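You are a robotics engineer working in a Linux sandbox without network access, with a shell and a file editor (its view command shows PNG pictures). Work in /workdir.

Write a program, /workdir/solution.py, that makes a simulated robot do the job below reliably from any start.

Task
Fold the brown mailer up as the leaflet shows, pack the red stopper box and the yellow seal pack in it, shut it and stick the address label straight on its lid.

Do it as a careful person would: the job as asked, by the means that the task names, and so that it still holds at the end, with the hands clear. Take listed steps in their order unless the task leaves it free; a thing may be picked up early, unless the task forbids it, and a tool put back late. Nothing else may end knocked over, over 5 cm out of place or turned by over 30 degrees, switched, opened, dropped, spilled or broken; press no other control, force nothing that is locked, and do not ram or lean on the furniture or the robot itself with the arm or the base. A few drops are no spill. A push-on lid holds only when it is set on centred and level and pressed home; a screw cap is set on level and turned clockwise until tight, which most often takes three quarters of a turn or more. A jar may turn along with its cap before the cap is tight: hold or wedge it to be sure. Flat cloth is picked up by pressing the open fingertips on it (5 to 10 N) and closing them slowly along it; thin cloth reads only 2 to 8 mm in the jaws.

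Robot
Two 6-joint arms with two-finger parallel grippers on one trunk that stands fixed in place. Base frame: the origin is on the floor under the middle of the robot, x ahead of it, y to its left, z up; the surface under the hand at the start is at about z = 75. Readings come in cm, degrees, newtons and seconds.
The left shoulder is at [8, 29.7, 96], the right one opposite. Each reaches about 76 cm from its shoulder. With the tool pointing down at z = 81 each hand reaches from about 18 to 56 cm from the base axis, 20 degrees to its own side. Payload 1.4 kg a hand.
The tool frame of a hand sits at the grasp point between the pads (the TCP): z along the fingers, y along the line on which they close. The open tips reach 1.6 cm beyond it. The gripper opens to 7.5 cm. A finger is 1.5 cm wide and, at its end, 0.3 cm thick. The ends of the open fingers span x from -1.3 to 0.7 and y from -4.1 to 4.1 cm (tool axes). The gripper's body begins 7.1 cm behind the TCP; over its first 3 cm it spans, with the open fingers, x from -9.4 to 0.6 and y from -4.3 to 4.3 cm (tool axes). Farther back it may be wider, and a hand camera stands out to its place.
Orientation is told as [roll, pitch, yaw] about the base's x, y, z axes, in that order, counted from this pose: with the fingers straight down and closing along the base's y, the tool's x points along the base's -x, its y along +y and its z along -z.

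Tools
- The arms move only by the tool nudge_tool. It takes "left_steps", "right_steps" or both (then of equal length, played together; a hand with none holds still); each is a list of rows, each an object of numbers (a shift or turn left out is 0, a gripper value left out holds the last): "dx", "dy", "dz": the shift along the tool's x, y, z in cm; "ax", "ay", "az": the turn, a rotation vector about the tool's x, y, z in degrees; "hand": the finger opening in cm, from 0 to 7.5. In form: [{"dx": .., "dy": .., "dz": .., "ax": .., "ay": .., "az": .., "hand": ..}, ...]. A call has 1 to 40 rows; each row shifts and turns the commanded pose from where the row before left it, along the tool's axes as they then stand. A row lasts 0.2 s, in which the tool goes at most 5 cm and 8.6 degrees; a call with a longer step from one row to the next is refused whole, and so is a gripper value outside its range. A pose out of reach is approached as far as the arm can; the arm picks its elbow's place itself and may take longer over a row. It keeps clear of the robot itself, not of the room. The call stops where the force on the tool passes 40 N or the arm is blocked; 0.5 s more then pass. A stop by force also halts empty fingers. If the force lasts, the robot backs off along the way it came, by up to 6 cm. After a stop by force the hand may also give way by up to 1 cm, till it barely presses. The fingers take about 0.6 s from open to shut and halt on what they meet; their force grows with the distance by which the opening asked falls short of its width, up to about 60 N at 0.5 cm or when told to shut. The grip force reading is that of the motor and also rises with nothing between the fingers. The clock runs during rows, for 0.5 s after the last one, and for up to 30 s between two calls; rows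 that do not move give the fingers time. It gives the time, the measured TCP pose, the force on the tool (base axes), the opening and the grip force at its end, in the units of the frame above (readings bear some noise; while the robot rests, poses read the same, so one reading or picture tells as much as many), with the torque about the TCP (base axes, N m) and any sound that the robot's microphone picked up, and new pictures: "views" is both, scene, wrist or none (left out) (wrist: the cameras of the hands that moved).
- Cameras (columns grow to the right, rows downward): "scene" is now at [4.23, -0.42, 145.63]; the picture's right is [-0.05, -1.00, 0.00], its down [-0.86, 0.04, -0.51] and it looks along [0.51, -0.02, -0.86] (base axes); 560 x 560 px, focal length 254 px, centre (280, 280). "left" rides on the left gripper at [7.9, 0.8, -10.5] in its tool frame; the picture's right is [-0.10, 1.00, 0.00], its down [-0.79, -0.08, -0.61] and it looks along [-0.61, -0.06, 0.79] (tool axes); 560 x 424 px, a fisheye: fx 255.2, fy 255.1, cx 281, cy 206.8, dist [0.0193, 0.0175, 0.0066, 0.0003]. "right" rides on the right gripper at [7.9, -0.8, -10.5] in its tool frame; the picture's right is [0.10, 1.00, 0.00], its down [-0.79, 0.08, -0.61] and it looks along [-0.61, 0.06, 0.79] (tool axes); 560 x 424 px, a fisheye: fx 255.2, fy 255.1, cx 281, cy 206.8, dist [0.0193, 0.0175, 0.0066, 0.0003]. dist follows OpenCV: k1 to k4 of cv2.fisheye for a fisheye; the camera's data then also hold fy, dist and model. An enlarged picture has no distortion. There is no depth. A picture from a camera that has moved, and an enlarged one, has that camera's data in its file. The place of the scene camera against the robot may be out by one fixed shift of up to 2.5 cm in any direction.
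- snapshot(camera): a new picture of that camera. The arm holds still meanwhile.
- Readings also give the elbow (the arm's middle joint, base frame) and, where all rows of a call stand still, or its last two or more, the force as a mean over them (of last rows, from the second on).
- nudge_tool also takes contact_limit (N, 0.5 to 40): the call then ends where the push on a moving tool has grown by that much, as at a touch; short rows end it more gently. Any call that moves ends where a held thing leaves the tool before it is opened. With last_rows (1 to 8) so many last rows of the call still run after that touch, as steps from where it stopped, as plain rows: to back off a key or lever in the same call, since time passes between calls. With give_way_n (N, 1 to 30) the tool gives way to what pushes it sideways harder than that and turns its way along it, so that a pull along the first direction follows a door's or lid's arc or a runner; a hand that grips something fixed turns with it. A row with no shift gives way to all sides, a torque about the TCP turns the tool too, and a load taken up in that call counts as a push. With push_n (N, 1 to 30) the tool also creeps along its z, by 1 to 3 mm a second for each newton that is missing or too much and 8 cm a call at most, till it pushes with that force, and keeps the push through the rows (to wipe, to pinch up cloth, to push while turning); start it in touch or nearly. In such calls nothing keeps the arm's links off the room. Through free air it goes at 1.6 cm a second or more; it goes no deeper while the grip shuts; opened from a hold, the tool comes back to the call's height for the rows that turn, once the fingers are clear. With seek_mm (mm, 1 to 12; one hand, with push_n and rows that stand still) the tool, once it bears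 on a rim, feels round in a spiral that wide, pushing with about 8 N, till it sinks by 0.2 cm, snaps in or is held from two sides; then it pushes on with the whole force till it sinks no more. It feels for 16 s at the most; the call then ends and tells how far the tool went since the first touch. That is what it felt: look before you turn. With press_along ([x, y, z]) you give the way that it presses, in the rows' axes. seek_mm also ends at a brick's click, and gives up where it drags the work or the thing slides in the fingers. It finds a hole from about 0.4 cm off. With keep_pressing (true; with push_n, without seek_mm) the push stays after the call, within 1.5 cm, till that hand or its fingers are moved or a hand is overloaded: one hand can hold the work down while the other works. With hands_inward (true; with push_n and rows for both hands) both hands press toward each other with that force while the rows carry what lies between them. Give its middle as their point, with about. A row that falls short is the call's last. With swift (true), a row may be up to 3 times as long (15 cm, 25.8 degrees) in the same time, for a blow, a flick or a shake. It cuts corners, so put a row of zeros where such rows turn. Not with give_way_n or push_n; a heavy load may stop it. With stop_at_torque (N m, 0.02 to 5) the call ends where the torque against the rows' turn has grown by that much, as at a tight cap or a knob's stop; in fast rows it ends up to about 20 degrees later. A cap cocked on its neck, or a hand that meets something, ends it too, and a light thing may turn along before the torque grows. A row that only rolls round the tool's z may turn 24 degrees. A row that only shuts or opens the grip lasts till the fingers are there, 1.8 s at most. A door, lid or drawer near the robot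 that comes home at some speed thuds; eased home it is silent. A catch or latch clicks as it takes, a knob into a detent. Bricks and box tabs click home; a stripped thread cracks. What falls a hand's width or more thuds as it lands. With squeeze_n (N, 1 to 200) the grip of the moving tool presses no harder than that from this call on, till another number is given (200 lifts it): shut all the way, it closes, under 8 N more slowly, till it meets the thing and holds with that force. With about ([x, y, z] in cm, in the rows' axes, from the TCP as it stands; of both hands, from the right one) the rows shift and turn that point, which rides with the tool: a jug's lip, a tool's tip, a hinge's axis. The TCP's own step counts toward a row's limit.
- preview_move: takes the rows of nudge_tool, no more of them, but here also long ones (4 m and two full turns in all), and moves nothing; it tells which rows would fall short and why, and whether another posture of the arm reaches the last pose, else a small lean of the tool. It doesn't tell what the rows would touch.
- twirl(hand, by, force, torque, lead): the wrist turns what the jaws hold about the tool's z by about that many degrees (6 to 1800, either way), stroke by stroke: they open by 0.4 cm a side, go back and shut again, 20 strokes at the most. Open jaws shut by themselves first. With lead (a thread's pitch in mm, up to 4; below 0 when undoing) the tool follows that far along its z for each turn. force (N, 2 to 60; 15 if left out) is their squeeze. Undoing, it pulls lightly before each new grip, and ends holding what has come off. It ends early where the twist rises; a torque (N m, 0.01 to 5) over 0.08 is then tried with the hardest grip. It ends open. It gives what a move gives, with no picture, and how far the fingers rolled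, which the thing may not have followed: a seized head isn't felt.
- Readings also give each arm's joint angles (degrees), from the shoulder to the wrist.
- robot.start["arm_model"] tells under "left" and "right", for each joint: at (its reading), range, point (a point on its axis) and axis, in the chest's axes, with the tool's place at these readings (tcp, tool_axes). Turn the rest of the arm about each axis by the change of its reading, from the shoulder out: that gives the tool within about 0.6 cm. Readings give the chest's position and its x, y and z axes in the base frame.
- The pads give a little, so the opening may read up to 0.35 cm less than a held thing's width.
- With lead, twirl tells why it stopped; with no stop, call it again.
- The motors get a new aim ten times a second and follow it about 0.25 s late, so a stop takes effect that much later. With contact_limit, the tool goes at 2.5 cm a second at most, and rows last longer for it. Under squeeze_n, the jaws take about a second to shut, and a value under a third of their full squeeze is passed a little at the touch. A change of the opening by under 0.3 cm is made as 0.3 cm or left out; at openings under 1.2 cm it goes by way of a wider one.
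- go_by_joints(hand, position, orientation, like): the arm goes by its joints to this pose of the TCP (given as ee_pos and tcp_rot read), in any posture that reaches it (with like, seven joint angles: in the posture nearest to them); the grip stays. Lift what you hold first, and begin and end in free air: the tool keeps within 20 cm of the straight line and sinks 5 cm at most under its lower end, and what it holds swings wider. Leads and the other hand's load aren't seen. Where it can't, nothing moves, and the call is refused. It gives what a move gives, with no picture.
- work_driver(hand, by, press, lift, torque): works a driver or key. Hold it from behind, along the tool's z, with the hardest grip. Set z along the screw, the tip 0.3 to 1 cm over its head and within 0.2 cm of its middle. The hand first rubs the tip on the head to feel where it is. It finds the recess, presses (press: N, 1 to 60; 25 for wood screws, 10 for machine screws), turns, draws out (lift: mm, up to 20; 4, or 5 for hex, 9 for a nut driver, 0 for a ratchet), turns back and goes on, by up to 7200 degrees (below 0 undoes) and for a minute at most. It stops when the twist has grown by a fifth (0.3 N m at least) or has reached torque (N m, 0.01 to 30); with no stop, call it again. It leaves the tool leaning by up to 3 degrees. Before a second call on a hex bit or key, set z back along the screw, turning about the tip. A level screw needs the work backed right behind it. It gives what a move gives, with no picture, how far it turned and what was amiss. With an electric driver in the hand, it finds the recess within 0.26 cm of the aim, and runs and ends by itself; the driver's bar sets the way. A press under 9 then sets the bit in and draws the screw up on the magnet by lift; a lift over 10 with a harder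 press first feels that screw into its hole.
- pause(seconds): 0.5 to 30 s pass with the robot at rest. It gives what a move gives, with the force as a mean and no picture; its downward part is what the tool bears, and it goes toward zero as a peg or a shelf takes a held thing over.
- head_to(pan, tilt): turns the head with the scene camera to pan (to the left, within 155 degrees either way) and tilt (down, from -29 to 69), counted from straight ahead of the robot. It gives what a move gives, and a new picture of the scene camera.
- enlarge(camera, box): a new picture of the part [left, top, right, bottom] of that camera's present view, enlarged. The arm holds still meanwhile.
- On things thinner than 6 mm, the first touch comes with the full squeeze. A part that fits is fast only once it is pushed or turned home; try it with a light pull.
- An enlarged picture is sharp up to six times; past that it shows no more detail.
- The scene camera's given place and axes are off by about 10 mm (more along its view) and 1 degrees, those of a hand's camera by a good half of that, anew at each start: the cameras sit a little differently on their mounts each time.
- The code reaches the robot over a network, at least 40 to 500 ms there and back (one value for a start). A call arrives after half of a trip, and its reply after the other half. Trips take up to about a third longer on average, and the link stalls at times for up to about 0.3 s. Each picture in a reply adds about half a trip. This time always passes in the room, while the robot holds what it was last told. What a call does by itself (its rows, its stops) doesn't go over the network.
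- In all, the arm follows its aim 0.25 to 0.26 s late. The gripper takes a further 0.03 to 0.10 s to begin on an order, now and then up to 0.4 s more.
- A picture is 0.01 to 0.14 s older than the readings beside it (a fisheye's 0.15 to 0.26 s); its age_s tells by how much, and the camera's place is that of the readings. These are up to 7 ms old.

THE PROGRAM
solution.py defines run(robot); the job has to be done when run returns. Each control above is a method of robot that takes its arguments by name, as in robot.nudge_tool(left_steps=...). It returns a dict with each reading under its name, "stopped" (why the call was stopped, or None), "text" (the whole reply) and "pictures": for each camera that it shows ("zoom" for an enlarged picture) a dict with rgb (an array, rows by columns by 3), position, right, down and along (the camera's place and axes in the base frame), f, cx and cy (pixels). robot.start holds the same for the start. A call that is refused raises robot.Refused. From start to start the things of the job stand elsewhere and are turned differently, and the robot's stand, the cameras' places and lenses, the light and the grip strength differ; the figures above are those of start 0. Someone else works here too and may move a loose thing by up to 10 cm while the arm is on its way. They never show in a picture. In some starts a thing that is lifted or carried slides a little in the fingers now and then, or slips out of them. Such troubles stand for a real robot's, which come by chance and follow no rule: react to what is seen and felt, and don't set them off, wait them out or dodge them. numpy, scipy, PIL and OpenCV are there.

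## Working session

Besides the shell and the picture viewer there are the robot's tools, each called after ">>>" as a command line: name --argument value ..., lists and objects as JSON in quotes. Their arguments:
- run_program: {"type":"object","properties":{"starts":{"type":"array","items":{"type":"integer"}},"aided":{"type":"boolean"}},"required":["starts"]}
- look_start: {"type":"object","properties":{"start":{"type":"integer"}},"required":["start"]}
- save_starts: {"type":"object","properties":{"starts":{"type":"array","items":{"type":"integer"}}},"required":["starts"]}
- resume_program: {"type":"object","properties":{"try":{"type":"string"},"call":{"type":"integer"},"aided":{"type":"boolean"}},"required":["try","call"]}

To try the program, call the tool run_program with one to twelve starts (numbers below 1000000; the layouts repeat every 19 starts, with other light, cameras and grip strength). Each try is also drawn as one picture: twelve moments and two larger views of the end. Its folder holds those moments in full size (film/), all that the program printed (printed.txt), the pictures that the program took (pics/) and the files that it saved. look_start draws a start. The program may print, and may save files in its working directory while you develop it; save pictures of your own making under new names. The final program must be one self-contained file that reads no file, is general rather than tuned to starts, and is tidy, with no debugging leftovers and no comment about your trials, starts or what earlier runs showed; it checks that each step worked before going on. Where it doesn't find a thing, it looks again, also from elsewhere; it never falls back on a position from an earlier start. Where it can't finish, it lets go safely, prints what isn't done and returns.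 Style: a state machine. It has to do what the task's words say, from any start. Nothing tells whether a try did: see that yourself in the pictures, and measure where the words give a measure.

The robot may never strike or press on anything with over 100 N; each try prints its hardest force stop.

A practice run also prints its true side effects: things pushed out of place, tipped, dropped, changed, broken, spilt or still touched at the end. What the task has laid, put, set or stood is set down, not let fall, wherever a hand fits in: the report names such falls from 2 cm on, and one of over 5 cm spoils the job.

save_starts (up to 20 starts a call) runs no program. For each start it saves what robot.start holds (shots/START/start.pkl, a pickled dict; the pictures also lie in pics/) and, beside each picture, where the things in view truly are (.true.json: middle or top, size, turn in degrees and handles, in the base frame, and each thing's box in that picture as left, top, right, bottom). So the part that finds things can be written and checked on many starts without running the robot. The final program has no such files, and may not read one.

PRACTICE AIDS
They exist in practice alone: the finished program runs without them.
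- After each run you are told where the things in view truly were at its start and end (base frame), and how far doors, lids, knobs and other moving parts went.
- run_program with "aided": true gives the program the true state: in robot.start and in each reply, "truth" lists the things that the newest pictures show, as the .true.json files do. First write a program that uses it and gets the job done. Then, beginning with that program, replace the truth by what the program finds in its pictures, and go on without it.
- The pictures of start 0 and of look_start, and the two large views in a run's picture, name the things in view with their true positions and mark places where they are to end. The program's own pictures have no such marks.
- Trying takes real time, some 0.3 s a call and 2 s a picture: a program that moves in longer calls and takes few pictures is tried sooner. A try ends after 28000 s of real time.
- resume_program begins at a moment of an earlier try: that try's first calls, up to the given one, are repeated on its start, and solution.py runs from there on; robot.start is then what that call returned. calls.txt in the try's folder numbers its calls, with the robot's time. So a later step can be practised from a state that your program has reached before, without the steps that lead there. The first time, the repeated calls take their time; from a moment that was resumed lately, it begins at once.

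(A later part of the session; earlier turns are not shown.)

```bash
cd /workdir/dev; cat fin/f_moves.py
```

```text
# ---- The hands' strokes ----

# A stroke is a speed (cm a row) and the poses that a hand passes at that speed.
CREASE = 1.6
EAR = 8.5
HINGE = vec(6.25, 0, 7.2)
LID, TUCK = 12.0, 6.56
SEATS = {"yellow seal pack": -3.3, "red stopper box": 3.1}
POSTURES = (((38, 8, 10), (0, 30, 15)), ((33, 12, 10), (-60, 0, 0)), ((40, 10, 12), (90, 25, 0)),
            ((36, 10, 10), (0, 0, 22)), ((30, 4, 12), (0, 20, 0)))
LOOKOUTS = (((54, 33, 23), (40, 20, 23)), ((38, 33, 25), (0, 0, 15)))


def poses_of(strokes):
    return [pose for _, way in strokes for pose in way]


def arc(radius, angle, behind=0.0):
    """A point on a panel raised by angle, or that far behind its face: how far along the table, and how high."""
    a = np.radians(angle)
    return vec(radius * np.cos(a) + behind * np.sin(a), radius * np.sin(a) - behind * np.cos(a))


def hold_down(side, spot, lean, force, height=1.5):
    """The shut fingertips press on the flat card."""
    above, near, on = (side.tip((*spot, z), lean) for z in (9, height, CARD))
    return [(3, [above, near]), (0.6, [on, side.tip((*spot, CARD), lean, force=(0, 0, -force))])]


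def peg_shove(hand, pair, start, goal):
    """One of two fingertips that stand in notches of the flat blank and take it along over the table."""
    mine, other = pair if hand == "left" else pair[::-1]

    def peg(place, out=0.0, height=0.0, squeeze=0.0, down=0.0, toward=None):
        spot = peg_spot(mine, place, out)
        force = squeeze * unit(peg_spot(other, place, out) - spot) - down * EZ
        if toward is not None:
            force += 2.2 * unit(peg_spot(mine, toward) - spot + 1e-6)
        return pushing(hand, peg_pose(hand, spot + EZ * height), force, spot + EZ * height)

    places = between(start, goal)
    return [(2, [peg(start, 2.5, 5), peg(start, 2.5, 1.3)]),
            (0.6, [peg(start, 2.5, down=5), peg(start, squeeze=3.5, down=5)]),
            (1.2, [peg(b, squeeze=1, down=5.5, toward=2 * b - a) for a, b in zip(places, places[1:])]),
            (1.5, [peg(goal, 1, down=1), peg(goal, 1.5, 2), peg(goal, 1.5, 7)])]


def ear_hold(side, lean):
    return hold_down(side, (EAR, 5.5), (0, 15, lean), 15)


def ear_lift(side, lean, drag=5.0):
    """The outer fingertip comes along the table against a back ear's edge and drags it up."""
    def finger(w, z, out=7, force=None):
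        return side.tip((EAR, w, z), (0, out, lean), 7.5, 1, force)

    rising = [finger(*arc(5.6, a) + (9.48, 0.3), 7 - 0.6 * a, (0, *arc(-drag, a, -1))) for a in range(7, 43, 7)]
    return [(3, [finger(16.4, 9), finger(16.4, 1.3)]),
            (0.5, [finger(16.4, 0, force=(0, 0, -3)), finger(15.1, 0, force=(0, -drag, -3))]),
            (0.6, rising),
            (3, [finger(15.2, 5, -15), finger(17, 6), side.tip((EAR, 17.3, 4), (0, 35, lean))])]


def ear_fold(side, lean):
    """The shut fingertips go under a lifted back ear and lay it over flat, so that it springs back upright."""
    def tip(w, z, out=35, force=None):
        return side.tip((EAR, w, z), (0, out, lean), force=force)

    over = [tip(*arc(4.2, a, 0.3) + (9.48, 0.12), 35 - max(0, a - 110) / 2, (0, *arc(0, a, -1.5)))
            for a in range(20, 171, 15)]
    return [(3, [tip(17.3, 4), tip(16.6, 1.2)]),
            (1, [tip(16, 0.3), tip(13.7, 0.4), *over, *[tip(5.5, 0.8, 5, (0, 0, -3))] * 3]),
            (1.5, [tip(6, 3, 5), tip(9, 5, 10), tip(11, 9, 10)])]


def ear_grip(side, lean=25, wall=0):
    """The hand round an upright back ear, with the back wall at that angle."""
    u, z = arc(4.2, wall, -4.0)
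    return Pose(side.at(6.15 + u, 9.48, z + 0.12), side.tool(0, 0, lean), 0)


def wall_grip(side):
    """The hand round a finished side wall."""
    return side.tip((0, 9.5, 3), (0, 0, 32))


def from_above(pose):
    return [opened(shifted(pose, 6 * EZ), 4), opened(pose, 4)]


def nose_up(side, pose):
    """Where a hand that holds a back ear has lifted the front wall off the table."""
    return swung(pose, side.at(13, 0, 0), turn(side.M @ EY, 12))


def wall_finger(side, u, z, force=None, back=45):
    return side.tip((u, 2, z), (90, 0, back, 20), 7.5, -1, force)


def wall_scoop(side):
    under = [wall_finger(side, u, z, back=back) for u, z, back in ((-13.5, 1.5, 38), (-11, 1.5, 45), (-9.1, 1.7, 45))]
    return [(3, [wall_finger(side, -14.7, 7, back=38)]), (1, under)]


def wall_prop(side):
    """The finger under the front wall's edge stands its ground while the base is pressed down."""
    return [wall_finger(side, -9.1, 1.7, force) for force in ((0.7, 0, 1), (2.6, 0, 4.3))]


def front_hold(side):
    return hold_down(side, (-1.5, 5), (25, 25, 8), 18, 2.5)


def base_hold(side):
    return hold_down(side, (3, 3), (25, 24, 4), 20)


def wall_push(side, angle, radius=5.5, force=CREASE * 19 / 5.5, gap=0.0):
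    """The near finger on the outer face of the front wall, which stands at angle."""
    (u, z), (fu, fz) = arc(radius, angle, gap + 0.3 + 1.2 * max(0, 1 - angle / 75)), arc(0, angle, -force)
    return wall_finger(side, -6.15 - u, z + 0.12, (-fu, 0, fz))


def wall_start(side):
    """The finger under the front wall gives its crease a first bend."""
    return [(1, [wall_push(side, angle) for angle in (35, 48, 60, 75, 85, 85, 85)]),
            (1.5, [wall_push(side, angle, force=0) for angle in (60, 42)] + [wall_push(side, 36, force=0, gap=1)])]


def wall_fold(side, start, again=False):
    """The near finger lays the front wall over from start, presses it and lets it spring back."""
    over = [wall_push(side, angle) for angle in range(45, 136, 15) if angle > start]
    away = [wall_finger(side, u, z) for u, z in ((-2, 3), (-5, 5.5), (-8, 8))]
    return [(1, [wall_push(side, start, force=0, gap=1.5)] + over),
            (0.6, [wall_push(side, 162, 6, 25)] * 26 if again else [wall_push(side, 160, 6, 20)] * 12),
            (1.5, away + [side.tip((-8, 10, 13), (90, 20, 10), 7.5, -1)])]


def front_ear_fold(side, start):
    """The fingers gather a front ear from start, lay it against the front wall and bring it back square."""
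    def pinch(angle, opening=0, radius=3.7, ahead=0, z=3.8):
        pose = side.tip((ahead - 6.15, 9.48 + radius, z), (-90, 0, 0), opening)
        return swung(pose, side.at(-6.15, 9.48, 0), turn(EZ, -side.sign * angle))

    gather = ((6, 2.8, -1.4), (4.5, 3, -1), (3, 3.3, -0.5), (1.5, 3.6, 0), (0, 3.7, 0), (0, 3.7, 0))
    back = [pinch(angle) for angle in (145, 125, 105, 77, 88)]
    return [(3, [pinch(start, 7.5, 2.7, -1.8, 10), pinch(start, 7.5, 2.7, -1.8)]),
            (1, [pinch(start, *step) for step in gather]),
            (1, [pinch(angle) for angle in np.linspace(start, 161, 11)] + [pinch(161)] * 3),
            (1.5, back + [pinch(88, 3), pinch(88, 3, z=9)])]


def back_wall_at(side, grip, start, angle, down=6.0, slide=0.0):
    """The hand that took a back ear with the wall at start, once it has the wall at angle and the base held down."""
    hinge = side.at(6.15 + slide, 9.48, 0.12)
    pose = swung(shifted(grip, side.along(slide, 0, 0)), hinge, turn(side.M @ -EY, angle - start))
    lever = CREASE * 19 * min(1, angle / 14) / down
    return pushing(side.hand, pose, side.along(1.5 * (slide > 0), 0, -down), hinge - side.along(lever, 0, 0))


def leaned(side, pose, angle):
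    """Where a hand that holds the mailer has lifted its other side by angle."""
    return swung(pose, side.at(0, 9.8, 0), turn(side.M @ EX, -side.sign * angle))


def side_scoop(side):
    above, down, under = (side.tip((-0.5, w, z), (0, 40, 15)) for w, z in ((27, 8), (26, 2.5), (22.4, 3)))
    return [(3, [above]), (1.5, [down, under])]


def side_roll(side):
    """The inner finger raises a side flap and turns it over the ears while the outer one keeps the wall upright."""
    rising = ((19.7, 7.4, 42, 2, 0.7, 0.7), (15.8, 10.5, 45, 5, 1.3, 0), (12, 11.3, 45, 6.7, 1.5, -0.5),
              (8.7, 11, 45, 6.7, 1.7, -1))
    way = [side.tip((-0.5, w, z), (0, out, 32), opening, -1, (0, -inward, up))
           for w, z, out, opening, inward, up in rising]
    way += [side.tip((-0.5, 10, z), (0, out, 32), opening, 1, (0, -4, -2))
            for z, out, opening in ((5.2, 45, 6.7), (5, 27, 6.1), (4.4, 8, 5.4))]
    return [(1, way)]


def side_clinch(side):
    """The fingers slide down both faces of the rolled wall and shut on it, low down."""
    down = [side.tip((u, 10, z), (0, 0, back), opening, 1, (0, -2, -3))
            for u, z, back, opening in ((-0.5, 3, 32, 4.8), (1.5, 1.7, 38, 4.6))]
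    closing = [side.tip((1.5, 10, 1.9), (0, 0, 38), opening, 1) for opening in (3.5, 2.5, 1.5)]
    return [(0.8, down), (0.5, closing + [side.tip((1.5, 9.5, 1.9), (0, 0, 38))])]


def palm(side, force, opening=0, z=1.2):
    """The gripper's body presses on the top of a side wall."""
    pose = side.tip((1.5, 9.5, z), (0, 0, 38), opening)
    return pushing(side.hand, pose, -force * EZ, pose.p + pose.R @ vec(0.6, 0, -7.1))


def packing_way(grasp, place, v):
    """Poses that bring an item from the left of the open box over its wall, past the lid's wing, to above its seat."""
    return [setting(grasp, vec(*put(vec(u, across, 0), place)[:2], place[2]), height)
            for u, across, height in ((-1.5, 24, 10.7), (-2.6, 20, 10.7), (-2.6, v, 10.7), (0.4, v, 9.2))]


def slant(angle):
    """The direction that leans from the upright toward the robot by angle, in the mailer's axes."""
    return vec(-np.sin(np.radians(angle)), 0, np.cos(np.radians(angle)))


def wing_grip(side, wing, lid, opening=0, down=0.0, askew=0):
    """The hand round a wing that is folded by wing, with the lid lowered by lid."""
    pose = swung(side.tip((6.25, 12.7, 15), (90, 27, 0), opening), side.at(6.25, 11.7, 0), turn(EZ, side.sign * askew))
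    pose = swung(pose, side.at(6.25, 8.7, 0), turn(EZ, side.sign * wing))
    pose = swung(pose, side.at(*HINGE), turn(side.M @ EY, -lid))
    if not down:
        return pose
    return pushing(side.hand, pose, -down * EZ, side.at(6.25 - min(1, lid / 14) * CREASE * 8.7 / down, 8.7, 7.2))


def wing_fold(side, wing, lid):
    """A hand takes its wing, folds it in and lowers the lid with it."""
    around = wing_grip(side, wing, lid, 7, askew=20)
    gather = [wing_grip(side, wing + 20 * share, lid, opening, askew=20 - 20 * share)
              for share, opening in ((0, 5), (0.3, 3), (0.6, 1.5), (1, 0), (1, 0))]
    return [(3, [backed(around, 6), around]),
            (3, gather),
            (1.2, [wing_grip(side, angle, 0, down=1.5) for angle in np.linspace(wing + 20, 95, 7)]),
            (1.0, [wing_grip(side, 95, angle, down=2.5) for angle in np.linspace(0, 49, 6)])]


LID_TOUCH = vec(0.4, 0, 1.6)


def on_lid(side, lid, force=0.0, gap=0.0):
    """The shut fingertips on the lid's outer face, pushing it down."""
    point = side.at(*HINGE + 8.5 * slant(lid) + (0.15 + gap) * slant(lid - 90) + 2 * EY)
    R = side.tool(0, 40, 0)
    push = force * (slant(lid + 90) - 0.35 * min(1, (90 - lid) / 30) * slant(lid))
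    return pushing(side.hand, Pose(point - R @ LID_TOUCH, R, 0), side.along(*push), point)


def bracing(side, push=None, back=0.0, up=0.0):
    """The side of the shut fingers lies behind and on the lid's hinge, against what the other hand pushes."""
    point, R = side.at(6.4 + back, 2, 7.3 + up), side.tool(30, 45, 3 + up)
    pose = Pose(point - R @ vec(0.6, -0.7 * side.sign, -1.4), R, 0)
    return pose if push is None else pushing(side.hand, pose, side.along(-push, 0, -5), point)


def brace(side):
    return [(1.5, [bracing(side, None, 1, 5), bracing(side, None, 1.5, 0.5)]),
            (0.6, [bracing(side), bracing(side, 1.5)])]


def on_tuck(lid, tuck, along, gap=0.0):
    """A point on the tuck flap, or that far off its outer face, in the mailer's axes."""
    return HINGE + LID * slant(lid) + along * slant(lid + tuck) - gap * slant(lid + tuck + 90)


def tuck_start(side, lid, tuck):
    """The fingers take the tuck flap from the side and give its crease a first bend."""
    def pinch(lid, tuck, opening=0, force=0.0):
        along, out = side.along(*slant(lid + tuck)), side.along(0, 1, 0)
        R = axes(-0.26 * out - 0.97 * along, 0.97 * out - 0.26 * along)
        p = side.at(*on_tuck(lid, tuck, 5.2) + 3 * EY)
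        return pushing(side.hand, Pose(p, R, opening), side.along(*-force * slant(135)), p)

    bend = [pinch(lid + (45 - lid) * x, tuck + (36 - tuck) * x, force=min(1.5, 3 * x)) for x in np.linspace(0, 1, 5)]
    return [(3, [backed(pinch(lid, tuck, 4), 6), pinch(lid, tuck, 4)]),
            (3, [pinch(lid, tuck)] * 4),
            (0.6, bend),
            (1.5, [pinch(45, 18), pinch(45, 18, 2), backed(pinch(45, 18, 2), 6)])]


def tuck_fold(side, lid, tuck):
    """The slanted edge of the shut fingers folds the tuck flap by its free edge, and so leaves the lid where it is."""
    def blade(lid, tuck, gap=0.0, lid_moment=0, share=0):
        lean = max(0, lid + tuck - 118)
        point = side.at(*on_tuck(lid, tuck, TUCK) + gap * slant(45 + lean) + EY)
        R = side.tool(0, 20, lean)
        across, a = 26 * share / TUCK, np.radians(max(tuck, 1))
        inward = np.clip((across * (TUCK + LID * np.cos(a)) - lid_moment) / (LID * np.sin(a)), 0, 14)
        force = across * slant(lid + tuck + 90) - inward * slant(lid + tuck)
        return pushing(side.hand, Pose(point - R @ vec(-2.6, 0, -0.4), R, 0), side.along(*force), point)

    steps = ((47, 22, 12, 0.35), (48, 32, 15, 0.8), (49, 42, 15, 1), (48, 55, 12, 1), (46, 70, 10, 1), (45, 85, 5, 1),
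             (44, 100, 5, 1), (44, 103, 5, 1), (44, 103, 5, 1))
    return [(3, [blade(lid, tuck, 3), blade(lid, tuck, 0.5)]),
            (0.6, [blade(a, t, 0, moment, share) for a, t, moment, share in steps if t > tuck]),
            (1.5, [blade(45, 80), blade(45, 60), blade(45, 45), blade(45, 45, 2)])]


TUCKED, TUCK_PUSH = 118, 5.35


def near_finger(side, point, lean, opening, force=(0, 0, 0), finger=-1):
    return side.tip(point - 1.5 * EY, (90, 0, lean, 25), opening, finger, force)


def tuck_spot(lid, tuck=TUCKED, gap=0.0):
    return on_tuck(lid, tuck, 4.3, 0.15 + gap)


def tuck_under(side, lid, tuck, goal):
    """The near finger pushes the tuck flap under the lid, which it brings to goal."""
    way = []
    for x in np.linspace(0, 1, 6):
        bent = tuck + (TUCKED - tuck) * x
        force = TUCK_PUSH * x * slant(goal + bent + 90) - 2 * np.sqrt(np.sin(3.14 * x)) * slant(goal + bent)
        way.append(near_finger(side, tuck_spot(lid + (goal - lid) * x, bent), 18 + 14 * x, 5.6, force))
    return [(3, [near_finger(side, tuck_spot(lid, tuck, gap), 18, 5.6) for gap in (4, 1)]), (0.6, way)]


def lid_home(side, start):
    """The far finger presses the lid down from start."""
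    def far(lid, radius, lean, opening, force):
        point = HINGE + radius * slant(lid) + 0.15 * slant(lid - 90)
        return near_finger(side, point, lean, opening, force * slant(lid + 90) * (0.5, 1, 1), 1)

    return [(0.5, [far(start + 1, 8, 30, 5, 6), far(start + 2, 8, 18, 6, 6), far(start + 4, 8.3, 10, 7.5, 6)]),
            (0.6, [far(80, 8.6, 8, 7.5, 7), far(90, 9, 5, 7.5, 8)] + [far(90, 9, 5, 7.5, 15)] * 5)]


Held = namedtuple("Held", "axes tip")  # the label's axes in the tool's, and the fingertips' place on the label


def label_pinch(label, azimuth, pitch, bite=2.1):
    """The hand round the label's free end, and how it then holds the label."""
    M = turn(EZ, label[2])
    ahead = turn(EZ, azimuth) @ M[:, 0]
    level = axes(ahead, np.cross(EZ, ahead))
    R, tip = turn(level[:, 0], pitch) @ level, vec(bite - LABEL[0] / 2, -azimuth / 25, 0)
    return Pose(put(tip + EZ * FEEDER[2], label) - R @ TIP, R, 0), Held(level.T @ M, tip)


def label_take(label, pinch):
    ahead, along = unit(pinch.R[:, 2] * (1, 1, 0)), turn(EZ, label[2]) @ EX
    return [(3, [opened(shifted(pinch, -distance * ahead), 4.5) for distance in (4.5, 3)]),
            (1, [opened(pinch, 4.5)]),
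            (0.5, [shifted(pinch, 2 * EZ - along)]),
            (1, [shifted(pinch, 6 * EZ - along)])]


def label_over(place, held, pitch, share, lift, opening=0):
    """The hand that has the label over the lid, far end down by pitch, with that share of its length drawn out."""
    length = LABEL[0] / 2 - held.tip[0]
    tip = put(vec(LABEL[0] / 2 - share * length, held.tip[1] - 1.75, 7.5 + lift * length), place)
    R = turn(EZ, place[2]) @ turn(EY, pitch) @ held.axes.T
    return Pose(tip - R @ TIP, R, opening)


def label_shown(place, held):
    """Where the scene camera has the label in view, with the lid behind it."""
    return label_over(place, held, 22, 1.1, 0.8)


def label_lay(place, held):
    """The label's far end meets the lid first, and the rest is rolled onto it."""
    def at(share, lift, opening=0):
        return label_over(place, held, 35, share, lift, opening)

    return [(1.5, [at(0.82, 0.85)]),
            (0.5, [at(0.82, 0.57), at(0.93, 0.35), at(0.986, 0.14)]),
            (0.5, [at(0.986, 0.18, 1.3)] * 3 + [at(1.39, 0.18, 1.3)]),
            (3, [at(1.53, 1.1, 1.3)])]


def dab(side, u, v, force=6):
    """The shut fingertips press on a spot of the shut lid."""
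    near, on = (side.tip((u, v, z), (70, 35, 5)) for z in (8.75, 7.5))
    return [near, on, side.tip((u, v, 7.5), (70, 35, 5), force=(0, 0, -force))]


def sides(place):
    return Side.of("left", place), Side.of("right", place)


def back_ear_needs(hand, lean, place):
    side, other = Side.of(hand, place), Side.of(OTHER[hand], place)
    return [Need(hand, poses_of(ear_lift(side, lean) + ear_fold(side, lean)), poses_of(ear_hold(other, lean))),
            Need(hand, from_above(ear_grip(side)))]


def both_ears_needs(place):
    return [need for hand in SIDE for need in back_ear_needs(hand, 4, place)]


FRONT_WALL_WAYS = list(itertools.product(("right", "left"), (25, 35, 42)))


def wall_fold_needs(hand, place):
    side, other = Side.of(hand, place), Side.of(OTHER[hand], place)
    return [Need(hand, poses_of(wall_fold(side, 36)), poses_of(base_hold(other)))]


def front_wall_needs(hand, lean, place):
    side, other = Side.of(hand, place), Side.of(OTHER[hand], place)
    grip = ear_grip(other, lean)
    return [Need(hand, poses_of(wall_scoop(side)), from_above(grip) + [nose_up(other, grip)]),
            Need(hand, poses_of(wall_start(side)), poses_of(front_hold(other))), *wall_fold_needs(hand, place)]


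def front_ears_needs(place):
    left, right = sides(place)
    grip = ear_grip(left, -2)
    return [Need("left", poses_of(front_ear_fold(left, 10))[::3], from_above(ear_grip(right, 8))),
            Need("right", poses_of(front_ear_fold(right, 10))[::3], from_above(grip)),
            Need("right", from_above(ear_grip(right, 5, 37)), [back_wall_at(left, grip, 0, 38)])]


def side_needs(hand, grip, tilt, place):
    side, other = Side.of(hand, place), Side.of(OTHER[hand], place)
    return [Need(hand, poses_of(side_scoop(side)), [leaned(other, grip, tilt)]),
            Need(hand, poses_of(side_roll(side) + side_clinch(side)) + [palm(side, 14)], [grip])]


def left_side_needs(place):
    right = Side.of("right", place)
    return side_needs("left", back_wall_at(right, ear_grip(right, 5, 37), 37, 88, 4), 15, place)


def right_side_needs(place):
    return side_needs("right", wall_grip(Side.of("left", place)), 20, place)


def lid_needs(place):
    left, right = sides(place)
    closing = tuck_start(right, 45, 0) + tuck_fold(right, 45, 12) + tuck_under(right, 44, 50, 44) + lid_home(right, 67)
    return [Need("left", poses_of(wing_fold(left, 0, 0))[::2] + [on_lid(left, lid, 4) for lid in (47, 66)]),
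            Need("right", poses_of(wing_fold(right, 0, 0))[::2]),
            Need("right", poses_of(closing)[::2], poses_of(brace(left))),
            Need("left", [pose for v in SEATS.values() for pose in packing_way(PACKING[0], place, v)[1:]]),
            Need("right", poses_of(label_lay(place, label_pinch(place, 35, 20)[1])), dab(left, 2, -0.5))]
```

```bash
cd /workdir/dev; cat fin/c_arms.py; cat /workdir/runs/047_start953/log.txt | cut -c1-200 | head -120
```

```text
# ---- Moving the arms ----

Shortfall = namedtuple("Shortfall", "row missing why")


def parking(hand):
    return Pose(vec(22, 40 * SIDE[hand], 100), DOWN, 0)


def rows_through(poses):
    """The rows of nudge_tool that lead from the first of the poses through the others."""
    rows = []
    for a, b in zip(poses, poses[1:]):
        row = dict(zip(("dx", "dy", "dz", "ax", "ay", "az"), np.r_[(b.p - a.p) @ a.R, rotvec(a.R.T @ b.R)].tolist()))
        rows.append(row if b.opening is None else {**row, "hand": float(b.opening)})
    return rows


def shortfalls(reply):
    """For each hand that the robot halted short of a row's end: the row, the distance and angle missing, and why."""
    found = {key.split()[0]: re.search(r"row (\d+)(.*?)(?:short by ([\d.]+) cm and ([\d.]+)|$)", str(value))
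             for key, value in reply.items() if "out of reach" in key}
    return {hand: Shortfall(int(match[1]) - 1, vec(match[3] or 0, match[4] or 0), match[2])
            for hand, match in found.items() if match}


class Arms:
    """The two arms. Poses are true ones: what the motors read is put right by the joints' skew and an offset."""

    def __init__(self, robot):
        self.robot, self.now, self.clicks, self.unsure = robot, dict(robot.start), 0, set()
        self.skew = {hand: np.zeros(6) for hand in SIDE}
        self.offset = {hand: np.zeros(3) for hand in SIDE}
        self.told = {hand: self.reading(hand) for hand in SIDE}

    def call(self, name, **arguments):
        try:
            reply = getattr(self.robot, name)(**arguments)
        except self.robot.Refused as refusal:
            raise Trouble(f"the robot refused a call: {refusal}") from refusal
        self.now.update(reply)
        self.clicks += "click" in str(reply.get("heard"))
        return reply

    def reading(self, hand):
        return Pose(np.array(self.now[hand + "_ee_pos"], float), from_rpy(self.now[hand + "_tcp_rot"]))

    def opening(self, hand):
        return self.now[hand + "_opening"]

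    def as_true(self, hand, pose):
        return shifted(bent(hand, pose, self.skew[hand]), self.offset[hand])

    def as_read(self, hand, pose):
        return bent(hand, shifted(pose, -self.offset[hand]), -self.skew[hand])

    def joints(self, hand, pose):
        """What the motors read with the hand at pose, and the least room to a limit."""
        return joints_for(hand, pose.p - self.offset[hand], pose.R, self.skew[hand])

    def pose(self, hand):
        """Where the hand is."""
        return self.as_true(hand, self.reading(hand))

    def aim(self, hand):
        """Where the hand was last told to be."""
        return opened(self.as_true(hand, self.told[hand]), None)

    def point(self, hand, offset):
        """Where a point that rides with the tool is now."""
        pose = self.pose(hand)
        return pose.p + pose.R @ offset

    def balls(self, hand):
        return pose_balls(hand, opened(self.pose(hand), self.opening(hand)))

    def told_balls(self, hand):
        """The arm as the robot reckons it when it keeps its arms apart."""
        return pose_balls(hand, opened(self.told[hand], self.opening(hand)))

    def cover(self):
        """Balls round all that the two arms may hide from a camera."""
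        centres, radii = (np.concatenate(part) for part in zip(*map(self.balls, SIDE)))
        return centres, radii + np.where(radii > 3, 1.1, 0.3)

    def spare(self, hand, pose):
        """How far the arm, with its hand at pose, is from its joints' limits and from the robot's body."""
        q, room = self.joints(hand, pose)
        return room, own_room(*arm_balls(hand, q, max(4, pose.opening or 0)), hand) if room > 0 else -np.inf

    def may_descend(self, hand, pose):
        """Ask the robot whether it would let the hand come down to a pose that is near its body."""
        if self.opening(hand) < pose.opening - 0.5:
            self.grip(hand, pose.opening)
        way = [self.as_read(hand, shifted(pose, shift)) for shift in ((6, 0, 10), (0, 0, 4.5), (-0.5, 0, -0.5))]
        start, goal = (joints_for(hand, p, R)[0] for p, R, _ in (self.told[hand], way[0]))
        way = [self.told[hand]] + [Pose(*chain(hand, q)[2:]) for q in np.linspace(start, goal, 8)[1:-1]] + way
        return "fall short" not in self.call("preview_move", **{hand + "_steps": rows_through(way)})["text"]

    def divide(self, ways, speed, spin):
        """Cut the ways into rows. Gives for each row the number of the pose that it heads for, and where it ends."""
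        legs, ends, last = [], [], self.told
        for leg, poses in enumerate(zip(*ways.values())):
            goals = dict(zip(ways, poses))
            cramped = any(own_room(*pose_balls(*goal), goal[0]) < 1.5 for goal in goals.items())
            limits = np.minimum((speed, spin), (0.8, 3.5)) if cramped else (speed, spin)
            count = max(1, int(np.ceil(np.max([apart(last[hand], goals[hand]) / limits for hand in ways]))))
            legs += [leg] * count
            shares = np.arange(1, count + 1) / count
            ends += [{hand: blend(last[hand], goals[hand], share, share) for hand in ways} for share in shares]
            last = goals
        return legs, ends

    def play(self, ways, speed, spin, options, misses=0):
        length = max(map(len, ways.values()))
        ways = {hand: way + way[-1:] * (length - len(way)) for hand, way in ways.items()}
        legs, ends = self.divide(ways, speed, spin)
        while ends:
            stops = [dict(self.told)] + ends[:40]
            rows = {hand + "_steps": rows_through([stop[hand] for stop in stops]) for hand in ways}
            reply = self.call("nudge_tool", **rows, **options)
            if reply["stopped"]:
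                # A stop makes both hands' measured poses their commanded ones.
                meant, self.told = self.told, {hand: self.reading(hand) for hand in SIDE}
                self.unsure.update(SIDE)
                row = re.search(r"row (\d+).*(left the tool|near the robot's body)", reply["stopped"])
                if not row or misses > 2:
                    raise Trouble(reply["stopped"])
                leg = legs[np.clip(int(row[1]) - 1, 0, len(legs) - 1)]
                rest = {hand: ways[hand][leg:] if hand in ways else [opened(meant[hand], None)] for hand in SIDE}
                return self.play(rest, min(speed, 1), spin, {}, misses + 1)
            short = shortfalls(reply)
            if short:
                row = min(shortfall.row for shortfall in short.values())
                self.told.update(stops[row + 1])
                rest = {hand: way[legs[row]:] for hand, way in ways.items()}
                for hand, (_, missing, why) in short.items():
                    start, end = stops[row][hand], stops[row + 1][hand]
                    self.told[hand] = blend(start, end, *np.maximum(1 - missing / (apart(start, end) + 1e-6), 0))
                    self.unsure.add(hand)
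                if misses > 4:
                    raise OutOfReach("the way was out of reach")
                if "other arm" in why and len(ways) == 1 and misses < 2:
                    self.make_way(OTHER[hand])
                else:
                    rest.update({hand: self.cut_short(hand, rest[hand]) for hand in short})
                return self.play(rest, speed, spin, options, misses + 1)
            self.told.update(stops[-1])
            legs, ends = legs[40:], ends[40:]

    def make_way(self, hand):
        """Lean a hand about its fingertips, away from the other arm."""
        pose, mine, other = opened(self.told[hand], None), self.told_balls(hand), self.told_balls(OTHER[hand])
        room, tip = room_between(mine, other), pose.p + pose.R @ TIP
        i, j = np.unravel_index(room.argmin(), room.shape)
        axis = unit(np.cross(mine[0][i] - tip, mine[0][i] - other[0][j]))
        note("make way", hand, axis, room.min())
        self.play({hand: [swung(pose, tip, turn(axis, 5))]}, 1, 2, {}, misses=4)

    def cut_short(self, hand, way):
        """The rest of a way whose first pose the hand has fallen short of, if it got near enough."""
        missed = [np.allclose(pose.p, way[0].p) for pose in way]
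        if (apart(self.told[hand], way[0]) > ((1.2, 8) if missed[-1] else (3.5, 15))).any():
            raise OutOfReach("a pose was out of reach")
        return [opened(self.told[hand], pose.opening) if skip else pose for pose, skip in zip(way, missed)]

    def move(self, ways, speed=3.0):
        """Take each hand through its poses, in rows of at most speed (cm)."""
        ways = {hand: [self.as_read(hand, pose) for pose in way] for hand, way in ways.items()}
        self.play(ways, speed, min(7, 2 + 2.5 * speed), {})

    def go(self, hand, *way, speed=3.0):
        self.move({hand: way}, speed)

    def withdraw(self, hand, *way, speed=3.0):
        """Take a hand away from its work, as far along the way as it can go."""
        with contextlib.suppress(OutOfReach):
            self.move({hand: way}, speed)

    def grip(self, hand, opening, squeeze=200):
        """Move the fingers only."""
        self.play({hand: [opened(self.told[hand], opening)]}, 1, 1, {"squeeze_n": squeeze})

    def anchor(self, hand):
        """After a stop, give the arm its pose anew in the base frame, so that it is known again."""
        if hand in self.unsure:
            pose = self.told[hand]
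            rpy = Rotation.from_matrix(pose.R @ DOWN).as_euler("xyz", degrees=True)
            self.call("go_by_joints", hand=hand, position=pose.p.tolist(), orientation=rpy.tolist(),
                      like=list(self.now[hand + "_joint angles"]))
            note("anchored", hand, self.reading(hand).p - pose.p)
            self.unsure.discard(hand)

    def settle(self, hand, p, rounds=3):
        """Make up for the soft joints until the TCP stands at p. Gives by how much the aim lies off p."""
        for _ in range(rounds):
            error = p - self.pose(hand).p
            size = np.linalg.norm(error)
            if size < 0.25:
                break
            self.go(hand, shifted(self.aim(hand), 0.9 * error * min(1, 3 / size)), speed=0.6)
        return self.aim(hand).p - p

    def way_to(self, hand, pose, points, want=3.0):
        """Poses that lead through free air to pose, clear of the points and of the other arm."""
        (start, _), (goal, room) = self.joints(hand, self.aim(hand)), self.joints(hand, pose)
        if room < -6:
            raise Trouble(f"the {hand} hand cannot reach its place")
        opening = max(self.opening(hand) if pose.opening is None else pose.opening, 0)
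        route, way = Obstacles(self, hand, points).route(start, goal, opening, want), []
        for a, b in zip(route, route[1:]):
            for count in itertools.count(max(1, int(np.abs(b - a).max() / 6))):
                leg = [Pose(*chain(hand, q)[2:], pose.opening) for q in np.linspace(a, b, count + 1)]
                if all((apart(m, n) < (2.95, 6.8)).all() for m, n in zip(leg, leg[1:])):
                    break
            way += [self.as_true(hand, step) for step in leg[1:]]
        return way[:-1] + [pose]
0 == survey 1 t 0.00
1    . l t3 tip [22.3,40.0,98.4] F [1.7,0.7,0.8] o 0.00
2    . r t6 tip [22.2,-40.1,98.3] F [1.8,-0.5,1.3] o 0.00
4   T M [44.3,1.6,75.1] 248.0 0; red st [55.6,21.3,76.4] -169.0 0; yellow [39.7,36.7,75.9] 28.0 0; addres [55.5,-36.0,82.5] -22.0 0; red sc [46.5,-62.0,76.7] -90.0 0; label  [59.2,-37.4,78.7] -112.0 0
4 blank 0.85 0.77 [45.1,1.0,73.0] [0.1,-0.5,-112.2]
5    . l t12 tip [38.3,7.8,85.2] F [-1.8,1.4,0.4] o 0.00
6 sight left 0.60 [-0.5,0.2,2.0] [0.7,0.8,0.3]
7    . l t17 tip [33.0,11.9,85.3] F [1.1,0.0,0.6] o 0.00
8 sight left 0.69 [-0.1,-1.4,2.6] [-0.1,0.4,0.2]
9    . l t24 tip [40.0,10.2,87.3] F [-3.0,1.1,0.6] o 0.00
10 sight left 0.62 [-0.6,-0.7,2.5] [1.3,-0.6,0.5]
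11    . l t28 tip [22.2,40.0,98.4] F [-1.5,-1.0,-0.2] o 0.00
12    . r t32 tip [38.2,-7.9,85.4] F [1.1,-1.1,0.4] o 0.00
13 sight right 0.73 [1.5,0.5,-1.4] [0.6,0.0,-0.1]
14    . r t36 tip [33.2,-11.9,85.0] F [0.5,-0.8,0.4] o 0.00
15 sight right 0.72 [1.6,-0.5,-2.2] [0.9,-0.3,-0.3]
16    . r t43 tip [39.9,-10.1,87.4] F [0.5,0.0,1.6] o 0.00
17 sight right 0.76 [0.2,0.5,-1.7] [0.1,0.1,-0.4]
18    . r t48 tip [22.2,-39.8,98.2] F [-1.6,0.9,-1.7] o 0.00
19   look 0.85 [44.7,1.3,-112.2]
19 calibrated left [0.1,0.0,0.0,-1.5,0.3,2.5] [-0.8,0.2,0.0] [-0.3,-0.0,-0.2] [-0.4,0.9,-0.3] [-0.7,0.3,0.1] 3.09
19 calibrated right [-0.1,-0.0,0.0,-0.9,-0.6,1.9] [-0.5,-0.3,-0.0] [-0.1,0.5,-0.0] [-0.2,0.1,0.4] [-0.7,0.3,0.1] 3.09
21 label 1.03 [55.1,-35.8,-21.4] 0.98
23 item yellow seal pack [39.6,36.6,27.5] 1.80 0.82
25 item red stopper box [55.2,21.2,10.9] 2.80 0.85
25 stations [35.0,2.0,0.0] [43.0,2.0,0.0] [36.0,1.0,0.0] [43.0,7.0,0.0] [39.0,1.0,0.0] [43.0,7.0,0.0]
25 == fold_back_ears 1 t 55.20
26    . l t58 tip [22.2,39.6,98.5] F [-0.8,-0.2,-1.9] o 0.00
27    . r t59 tip [22.1,-39.7,98.4] F [-0.7,0.1,-1.0] o 0.00
28   look 0.85 [44.0,1.6,-112.1] left back ear 1 right back ear -1
28 shove (('front', 1), ('back', -1)) [35.0,2.0,0.0]
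29 item yellow seal pack [39.5,36.6,27.5] 1.80 0.82
30 item red stopper box [55.2,21.2,10.9] 2.80 0.85
30 aside red stopper box ('left', Grasp(lean=30, back=0, askew=0, roll=0, end=0)) [55.2,21.2,10.9] [55.0,33.5,4.1]
31    . l t65 tip [54.9,21.5,80.3] F [-2.3,1.5,-0.3] o 7.47
32    . l t66 tip [55.5,21.3,80.2] F [-0.8,1.1,-0.5] o 7.47
33 wrist red stopper box [55.4,21.2,10.0] 2.80 0.87
33 below red stopper box [55.2,21.2,10.9] [0.2,-0.0,-0.9]
34    . l t68 tip [55.9,21.1,75.9] F [0.4,-0.7,0.5] o 7.47
35    . l t69 tip [55.4,21.3,75.4] F [0.9,0.2,0.7] o 7.47
36    . l t71 tip [55.4,21.3,75.4] F [0.9,0.3,1.0] o 5.47
37    . l t73 tip [55.0,21.5,80.5] F [1.0,0.0,-1.2] o 5.47
38    . l t74 tip [55.0,33.3,80.6] F [3.8,0.2,-1.2] o 5.47
39    . l t75 tip [54.8,33.5,80.8] F [-0.5,0.0,-1.6] o 5.47
40    . l t76 tip [55.1,33.6,81.2] F [-3.6,-0.7,-0.5] o 5.47
41    . l t78 tip [55.5,33.6,77.3] F [1.1,0.1,0.9] o 5.47
42    . l t79 tip [55.1,33.5,75.8] F [-0.3,0.2,0.0] o 5.47
43    . l t80 tip [55.2,33.5,75.8] F [-0.3,0.6,0.2] o 7.47
44    . l t82 tip [55.0,33.6,80.6] F [0.9,-0.3,-0.8] o 7.47
45    . l t85 tip [22.4,39.4,98.4] F [2.4,0.1,1.0] o 0.00
46    . l t91 tip [64.2,3.2,80.2] F [-1.4,0.4,0.5] o 0.00
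47    . r t96 tip [25.6,0.2,80.4] F [-1.2,-2.2,0.6] o 0.00
48   T red st [55.3,33.6,76.4] -175.0 0
48   look 0.74 [44.0,1.6,-112.1]
49    . l t97 tip [64.2,3.1,76.6] F [-6.2,3.0,0.2] o 0.00
49    . r t97 tip [25.7,0.5,76.7] F [-0.9,-0.2,1.2] o 0.00
50    . l t102 tip [62.4,3.0,75.0] F [4.9,0.1,4.5] o 0.00
50    . r t102 tip [26.6,0.4,75.2] F [-5.8,-1.5,4.7] o 0.00
51    . l t110 tip [33.2,16.2,75.0] F [6.3,0.9,6.3] o 0.00
51    . r t110 tip [39.5,-10.0,75.3] F [-7.7,0.9,3.3] o 0.00
52    . l t113 tip [27.8,18.9,82.0] F [0.8,-0.2,-0.7] o 0.00
52    . r t113 tip [43.5,-14.3,81.6] F [-0.4,0.6,-0.5] o 0.00
52 == fold_back_ears 2 t 112.60
53    . l t116 tip [22.2,39.6,98.4] F [-0.4,-1.0,-1.2] o 0.00
54    . r t120 tip [22.1,-39.9,98.4] F [-0.2,-1.0,-0.1] o 0.00
55   T M [50.5,-0.5,75.2] 267.0 0; addres [56.0,-36.2,82.5] -25.0 0; label  [59.7,-38.0,78.7] -115.0 0
58   look 0.76 [50.2,-0.5,-92.5] left back ear 1 right back ear -0
58 TROUBLE found no way to square up the blank 
58 == fold_back_ears 3 t 124.10
59   look 0.87 [50.2,-0.5,-92.5] left back ear 1 right back ear -0
59 TROUBLE found no way to square up the blank 
59 == fold_back_ears 4 t 124.10
60   look 0.87 [50.2,-0.5,-92.5] left back ear 1 right back ear -0
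60 TROUBLE found no way to square up the blank 
60 == fold_back_ears 5 t 124.10
61   look 0.87 [50.2,-0.5,-92.5] left back ear 1 right back ear -0
61 TROUBLE found no way to square up the blank 
61 == fold_back_ears 6 t 124.10
62   look 0.87 [50.2,-0.5,-92.5] left back ear 1 right back ear -0
62 TROUBLE found no way to square up the blank 
```

View /workdir/runs/047_start953/film.png

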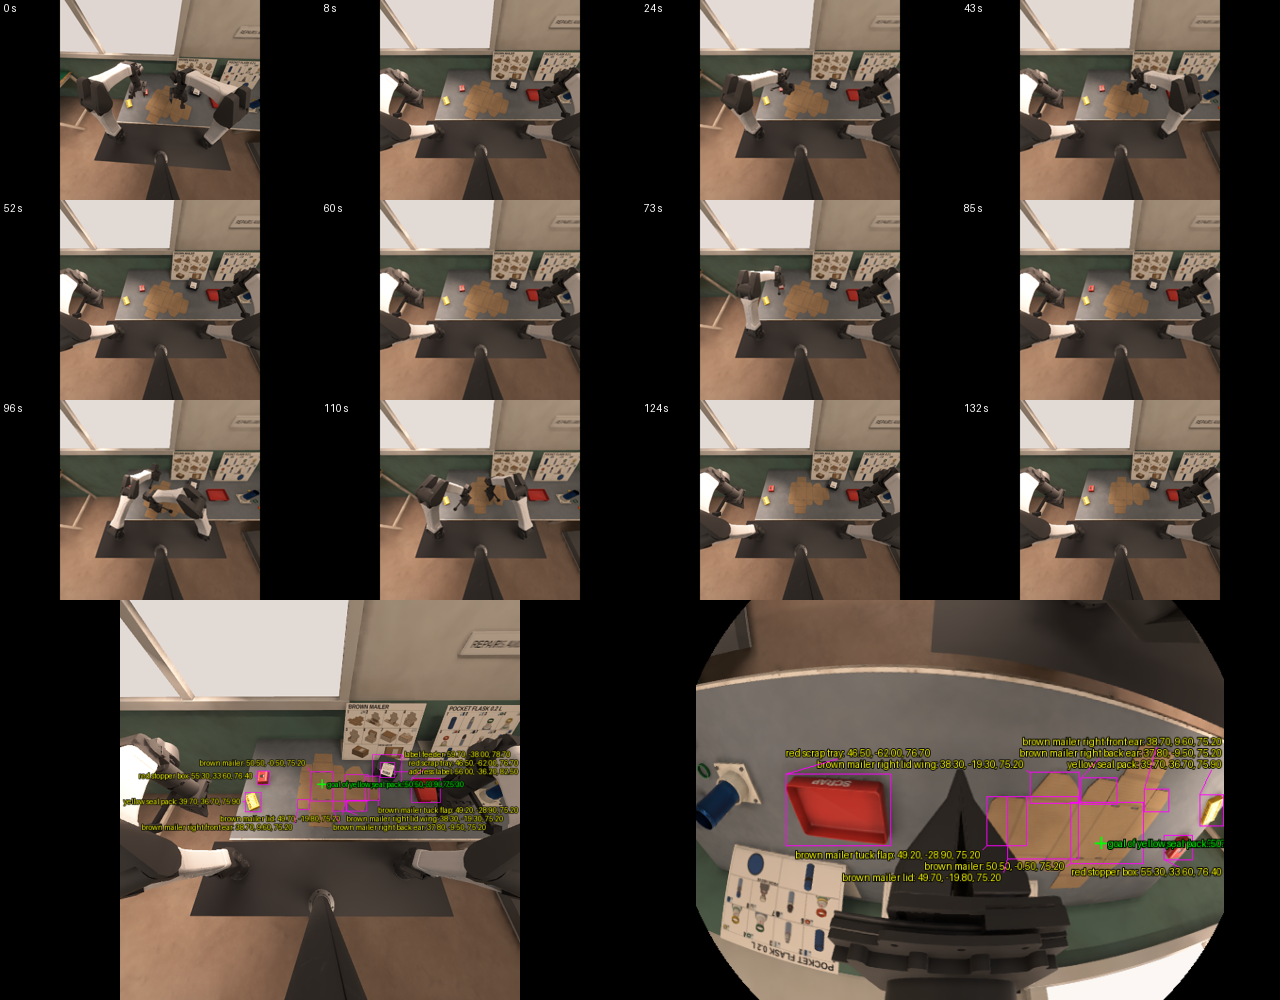

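```bash
cd /workdir/runs; ls 047_start953 047_start953/film 047_start953/pics | head -70; for r in 045_start573 046_start763 047_start962 046_start772 045_start582; do echo "== $r"; [ -d $r ] && grep -E "shove|look.*back ear|TROUBLE|!!" $r/log.txt | head -24 | cut -c1-170; done
```

```text
047_start953:
calls.txt
film
film.png
log.pkl
log.txt
pics
printed.txt
solution.py
states.pkl

047_start953/film:
00_0s.png
01_8s.png
02_24s.png
03_43s.png
04_52s.png
05_60s.png
06_73s.png
07_85s.png
08_96s.png
09_110s.png
10_124s.png
11_132s.png

047_start953/pics:
000_left.json
000_left.png
000_right.json
000_right.png
000_scene.json
000_scene.png
004_scene.json
004_scene.png
005_zoom.json
005_zoom.png
007_left.json
007_left.png
010_left.json
010_left.png
013_left.json
013_left.png
017_right.json
017_right.png
019_right.json
019_right.png
022_right.json
022_right.png
024_zoom.json
024_zoom.png
025_scene.json
025_scene.png
026_zoom.json
026_zoom.png
027_scene.json
027_scene.png
028_zoom.json
028_zoom.png
029_scene.json
029_scene.png
030_zoom.json
030_zoom.png
033_zoom.json
033_zoom.png
034_zoom.json
034_zoom.png
036_zoom.json
036_zoom.png
040_left.json
040_left.png
== 045_start573
28   look 0.81 [44.0,1.6,-112.4] left back ear 1 right back ear -1
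28 shove (('front', 1), ('tuck', -1)) [36.3,11.3,-4.8]
63   !! stopped stopped in row 38 (right hand): the force on the tool passed its limit at 40 N (the readings are from after the stop); the commanded pose is now the measu
63 TROUBLE stopped in row 38 (right hand): the force on the tool passed its limit at 40 N (the readings are from after the stop); the commanded pose is now the measured o
73   look 0.08 [45.3,0.2,-115.9] left back ear 0 right back ear 5
73 TROUBLE the mailer does not look as it should 
75   look 0.08 [45.3,0.2,-115.9] left back ear 0 right back ear 5
75 TROUBLE the mailer does not look as it should 
77   look 0.08 [45.3,0.2,-115.9] left back ear 0 right back ear 5
77 TROUBLE the mailer does not look as it should 
== 046_start763
28   look 0.78 [43.9,1.7,-111.7] left back ear 0 right back ear -0
28 shove (('front', 1), ('back', -1)) [35.0,2.0,0.0]
56   look 0.69 [47.7,-1.8,-90.4] left back ear 1 right back ear -0
56 shove (('front', 1), ('tuck', -1)) [34.4,5.5,-43.3]
68   look 0.69 [35.7,4.9,-46.6] left back ear 2 right back ear 2
68 shove (('front', 1), ('back', -1)) [35.0,2.0,0.0]
80   look 0.77 [35.5,2.0,-5.0] left back ear 3 right back ear 4
92   look 0.76 [35.5,2.0,-5.0] left back ear 16
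99   look 0.74 [35.5,1.9,-5.0] left back ear 92 right back ear 4
111   look 0.75 [35.5,1.9,-5.0] right back ear 17
118   look 0.73 [35.5,1.9,-5.0] left back ear 90 right back ear 95
231   !! heard click, click
260   !! heard click, click
== 047_start962
28   look 0.64 [43.7,-4.6,-129.4] left back ear 1 right back ear -1
28 shove (('front', -1), ('wing', 1)) [43.1,-4.9,-123.5]
37   !! left hand out of reach, approached as far as the arm can row 3 (row 3: the arm can't take that pose from this posture; short by 0.6 cm and 0.0 degrees)
39   !! left hand out of reach, approached as far as the arm can row 1 (row 1: the arm can't take that pose from this posture; short by 0.4 cm and 0.0 degrees)
39 TROUBLE a pose was out of reach 
42   !! left hand out of reach, approached as far as the arm can row 7 (row 7: the arm can't take that pose from this posture; short by 1.0 cm and 0.0 degrees)
45   look 0.64 [43.7,-4.6,-129.4] left back ear 1 right back ear -1
45 shove (('front', -1), ('wing', 1)) [43.1,-4.9,-123.5]
86   look 0.65 [43.6,-4.4,-128.8] left back ear 1 right back ear -1
86 shove (('front', -1), ('wing', 1)) [41.4,-3.7,-117.0]
98   look 0.63 [42.5,-3.9,-122.9] left back ear 1 right back ear -1
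98 shove (('front', -1), ('wing', 1)) [41.7,6.9,-90.3]
110   look 0.57 [43.7,4.7,-95.4] left back ear 2 right back ear -1
110 shove (('front', -1), ('wing', 1)) [41.7,6.9,-73.4]
122   look 0.54 [42.6,6.9,-74.3] left back ear 3 right back ear 2
122 shove (('front', 1), ('back', -1)) [35.0,2.0,0.0]
137   look 0.52 [35.8,2.0,-4.6] left back ear 0 right back ear 2
158   look 0.49 [35.8,2.0,-4.7] left back ear 10
165   look 0.54 [35.8,2.0,-4.6] left back ear 92 right back ear 2
177   look 0.66 [35.8,2.0,-4.7] right back ear 18
184   look 0.56 [35.8,2.0,-4.7] left back ear 90 right back ear 97
297   !! heard click, click
333   !! heard click, click
428 TROUBLE the right hand has no hold on the card 
== 046_start772
== 045_start582
28   look 0.86 [43.8,-4.6,-129.4] left back ear 1 right back ear -1
28 shove (('wing', -1), ('wing', 1)) [43.3,-0.0,-113.1]
37   !! left hand out of reach, approached as far as the arm can row 2 (row 2: the arm can't take that pose from this posture; short by 0.6 cm and 0.0 degrees)
37 TROUBLE a pose was out of reach 
40   !! left hand out of reach, approached as far as the arm can row 7 (row 7: the arm can't take that pose from this posture; short by 0.7 cm and 0.0 degrees)
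43   look 0.86 [43.8,-4.6,-129.4] left back ear 1 right back ear -1
43 shove (('wing', -1), ('wing', 1)) [43.3,-0.0,-113.1]
85   !! left hand out of reach, approached as far as the arm can row 8 (row 8: the arm would meet the other arm; short by 0.3 cm and 0.0 degrees)
85 TROUBLE a pose was out of reach 
86   !! right hand out of reach, approached as far as the arm can row 1 (row 1: the arm would meet the other arm; short by 0.6 cm and 1.0 degrees)
88   !! right hand out of reach, approached as far as the arm can row 1 (row 1: the arm would meet the other arm; short by 0.7 cm and 0.0 degrees)
89   !! right hand out of reach, approached as far as the arm can row 7 (row 7: the arm would meet the other arm; short by 0.4 cm and 0.0 degrees)
91   !! left hand out of reach, approached as far as the arm can row 2 (row 2: the arm would meet the other arm; short by 0.7 cm and 0.0 degrees)
92   !! left hand out of reach, approached as far as the arm can row 2 (row 2: the arm would meet the other arm; short by 0.9 cm and 0.0 degrees)
97   look 0.87 [43.2,-0.4,-114.9] left back ear 1 right back ear -1
97 shove (('front', 1), ('tuck', -1)) [42.5,0.8,-103.3]
109   look 0.85 [43.0,0.5,-105.0] left back ear 2 right back ear -1
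109 shove (('front', 1), ('tuck', -1)) [32.6,10.8,-62.2]
121   look 0.73 [34.0,9.9,-64.2] left back ear 2 right back ear 1
121 shove (('front', 1), ('back', -1)) [35.0,2.0,0.0]
133   look 0.80 [35.5,2.1,-5.8] left back ear 5 right back ear 2
145   look 0.83 [35.5,2.1,-5.9] left back ear 17
152   look 0.78 [35.5,2.0,-5.8] left back ear 91 right back ear 2
164   look 0.82 [35.5,2.0,-5.9] right back ear 17
```

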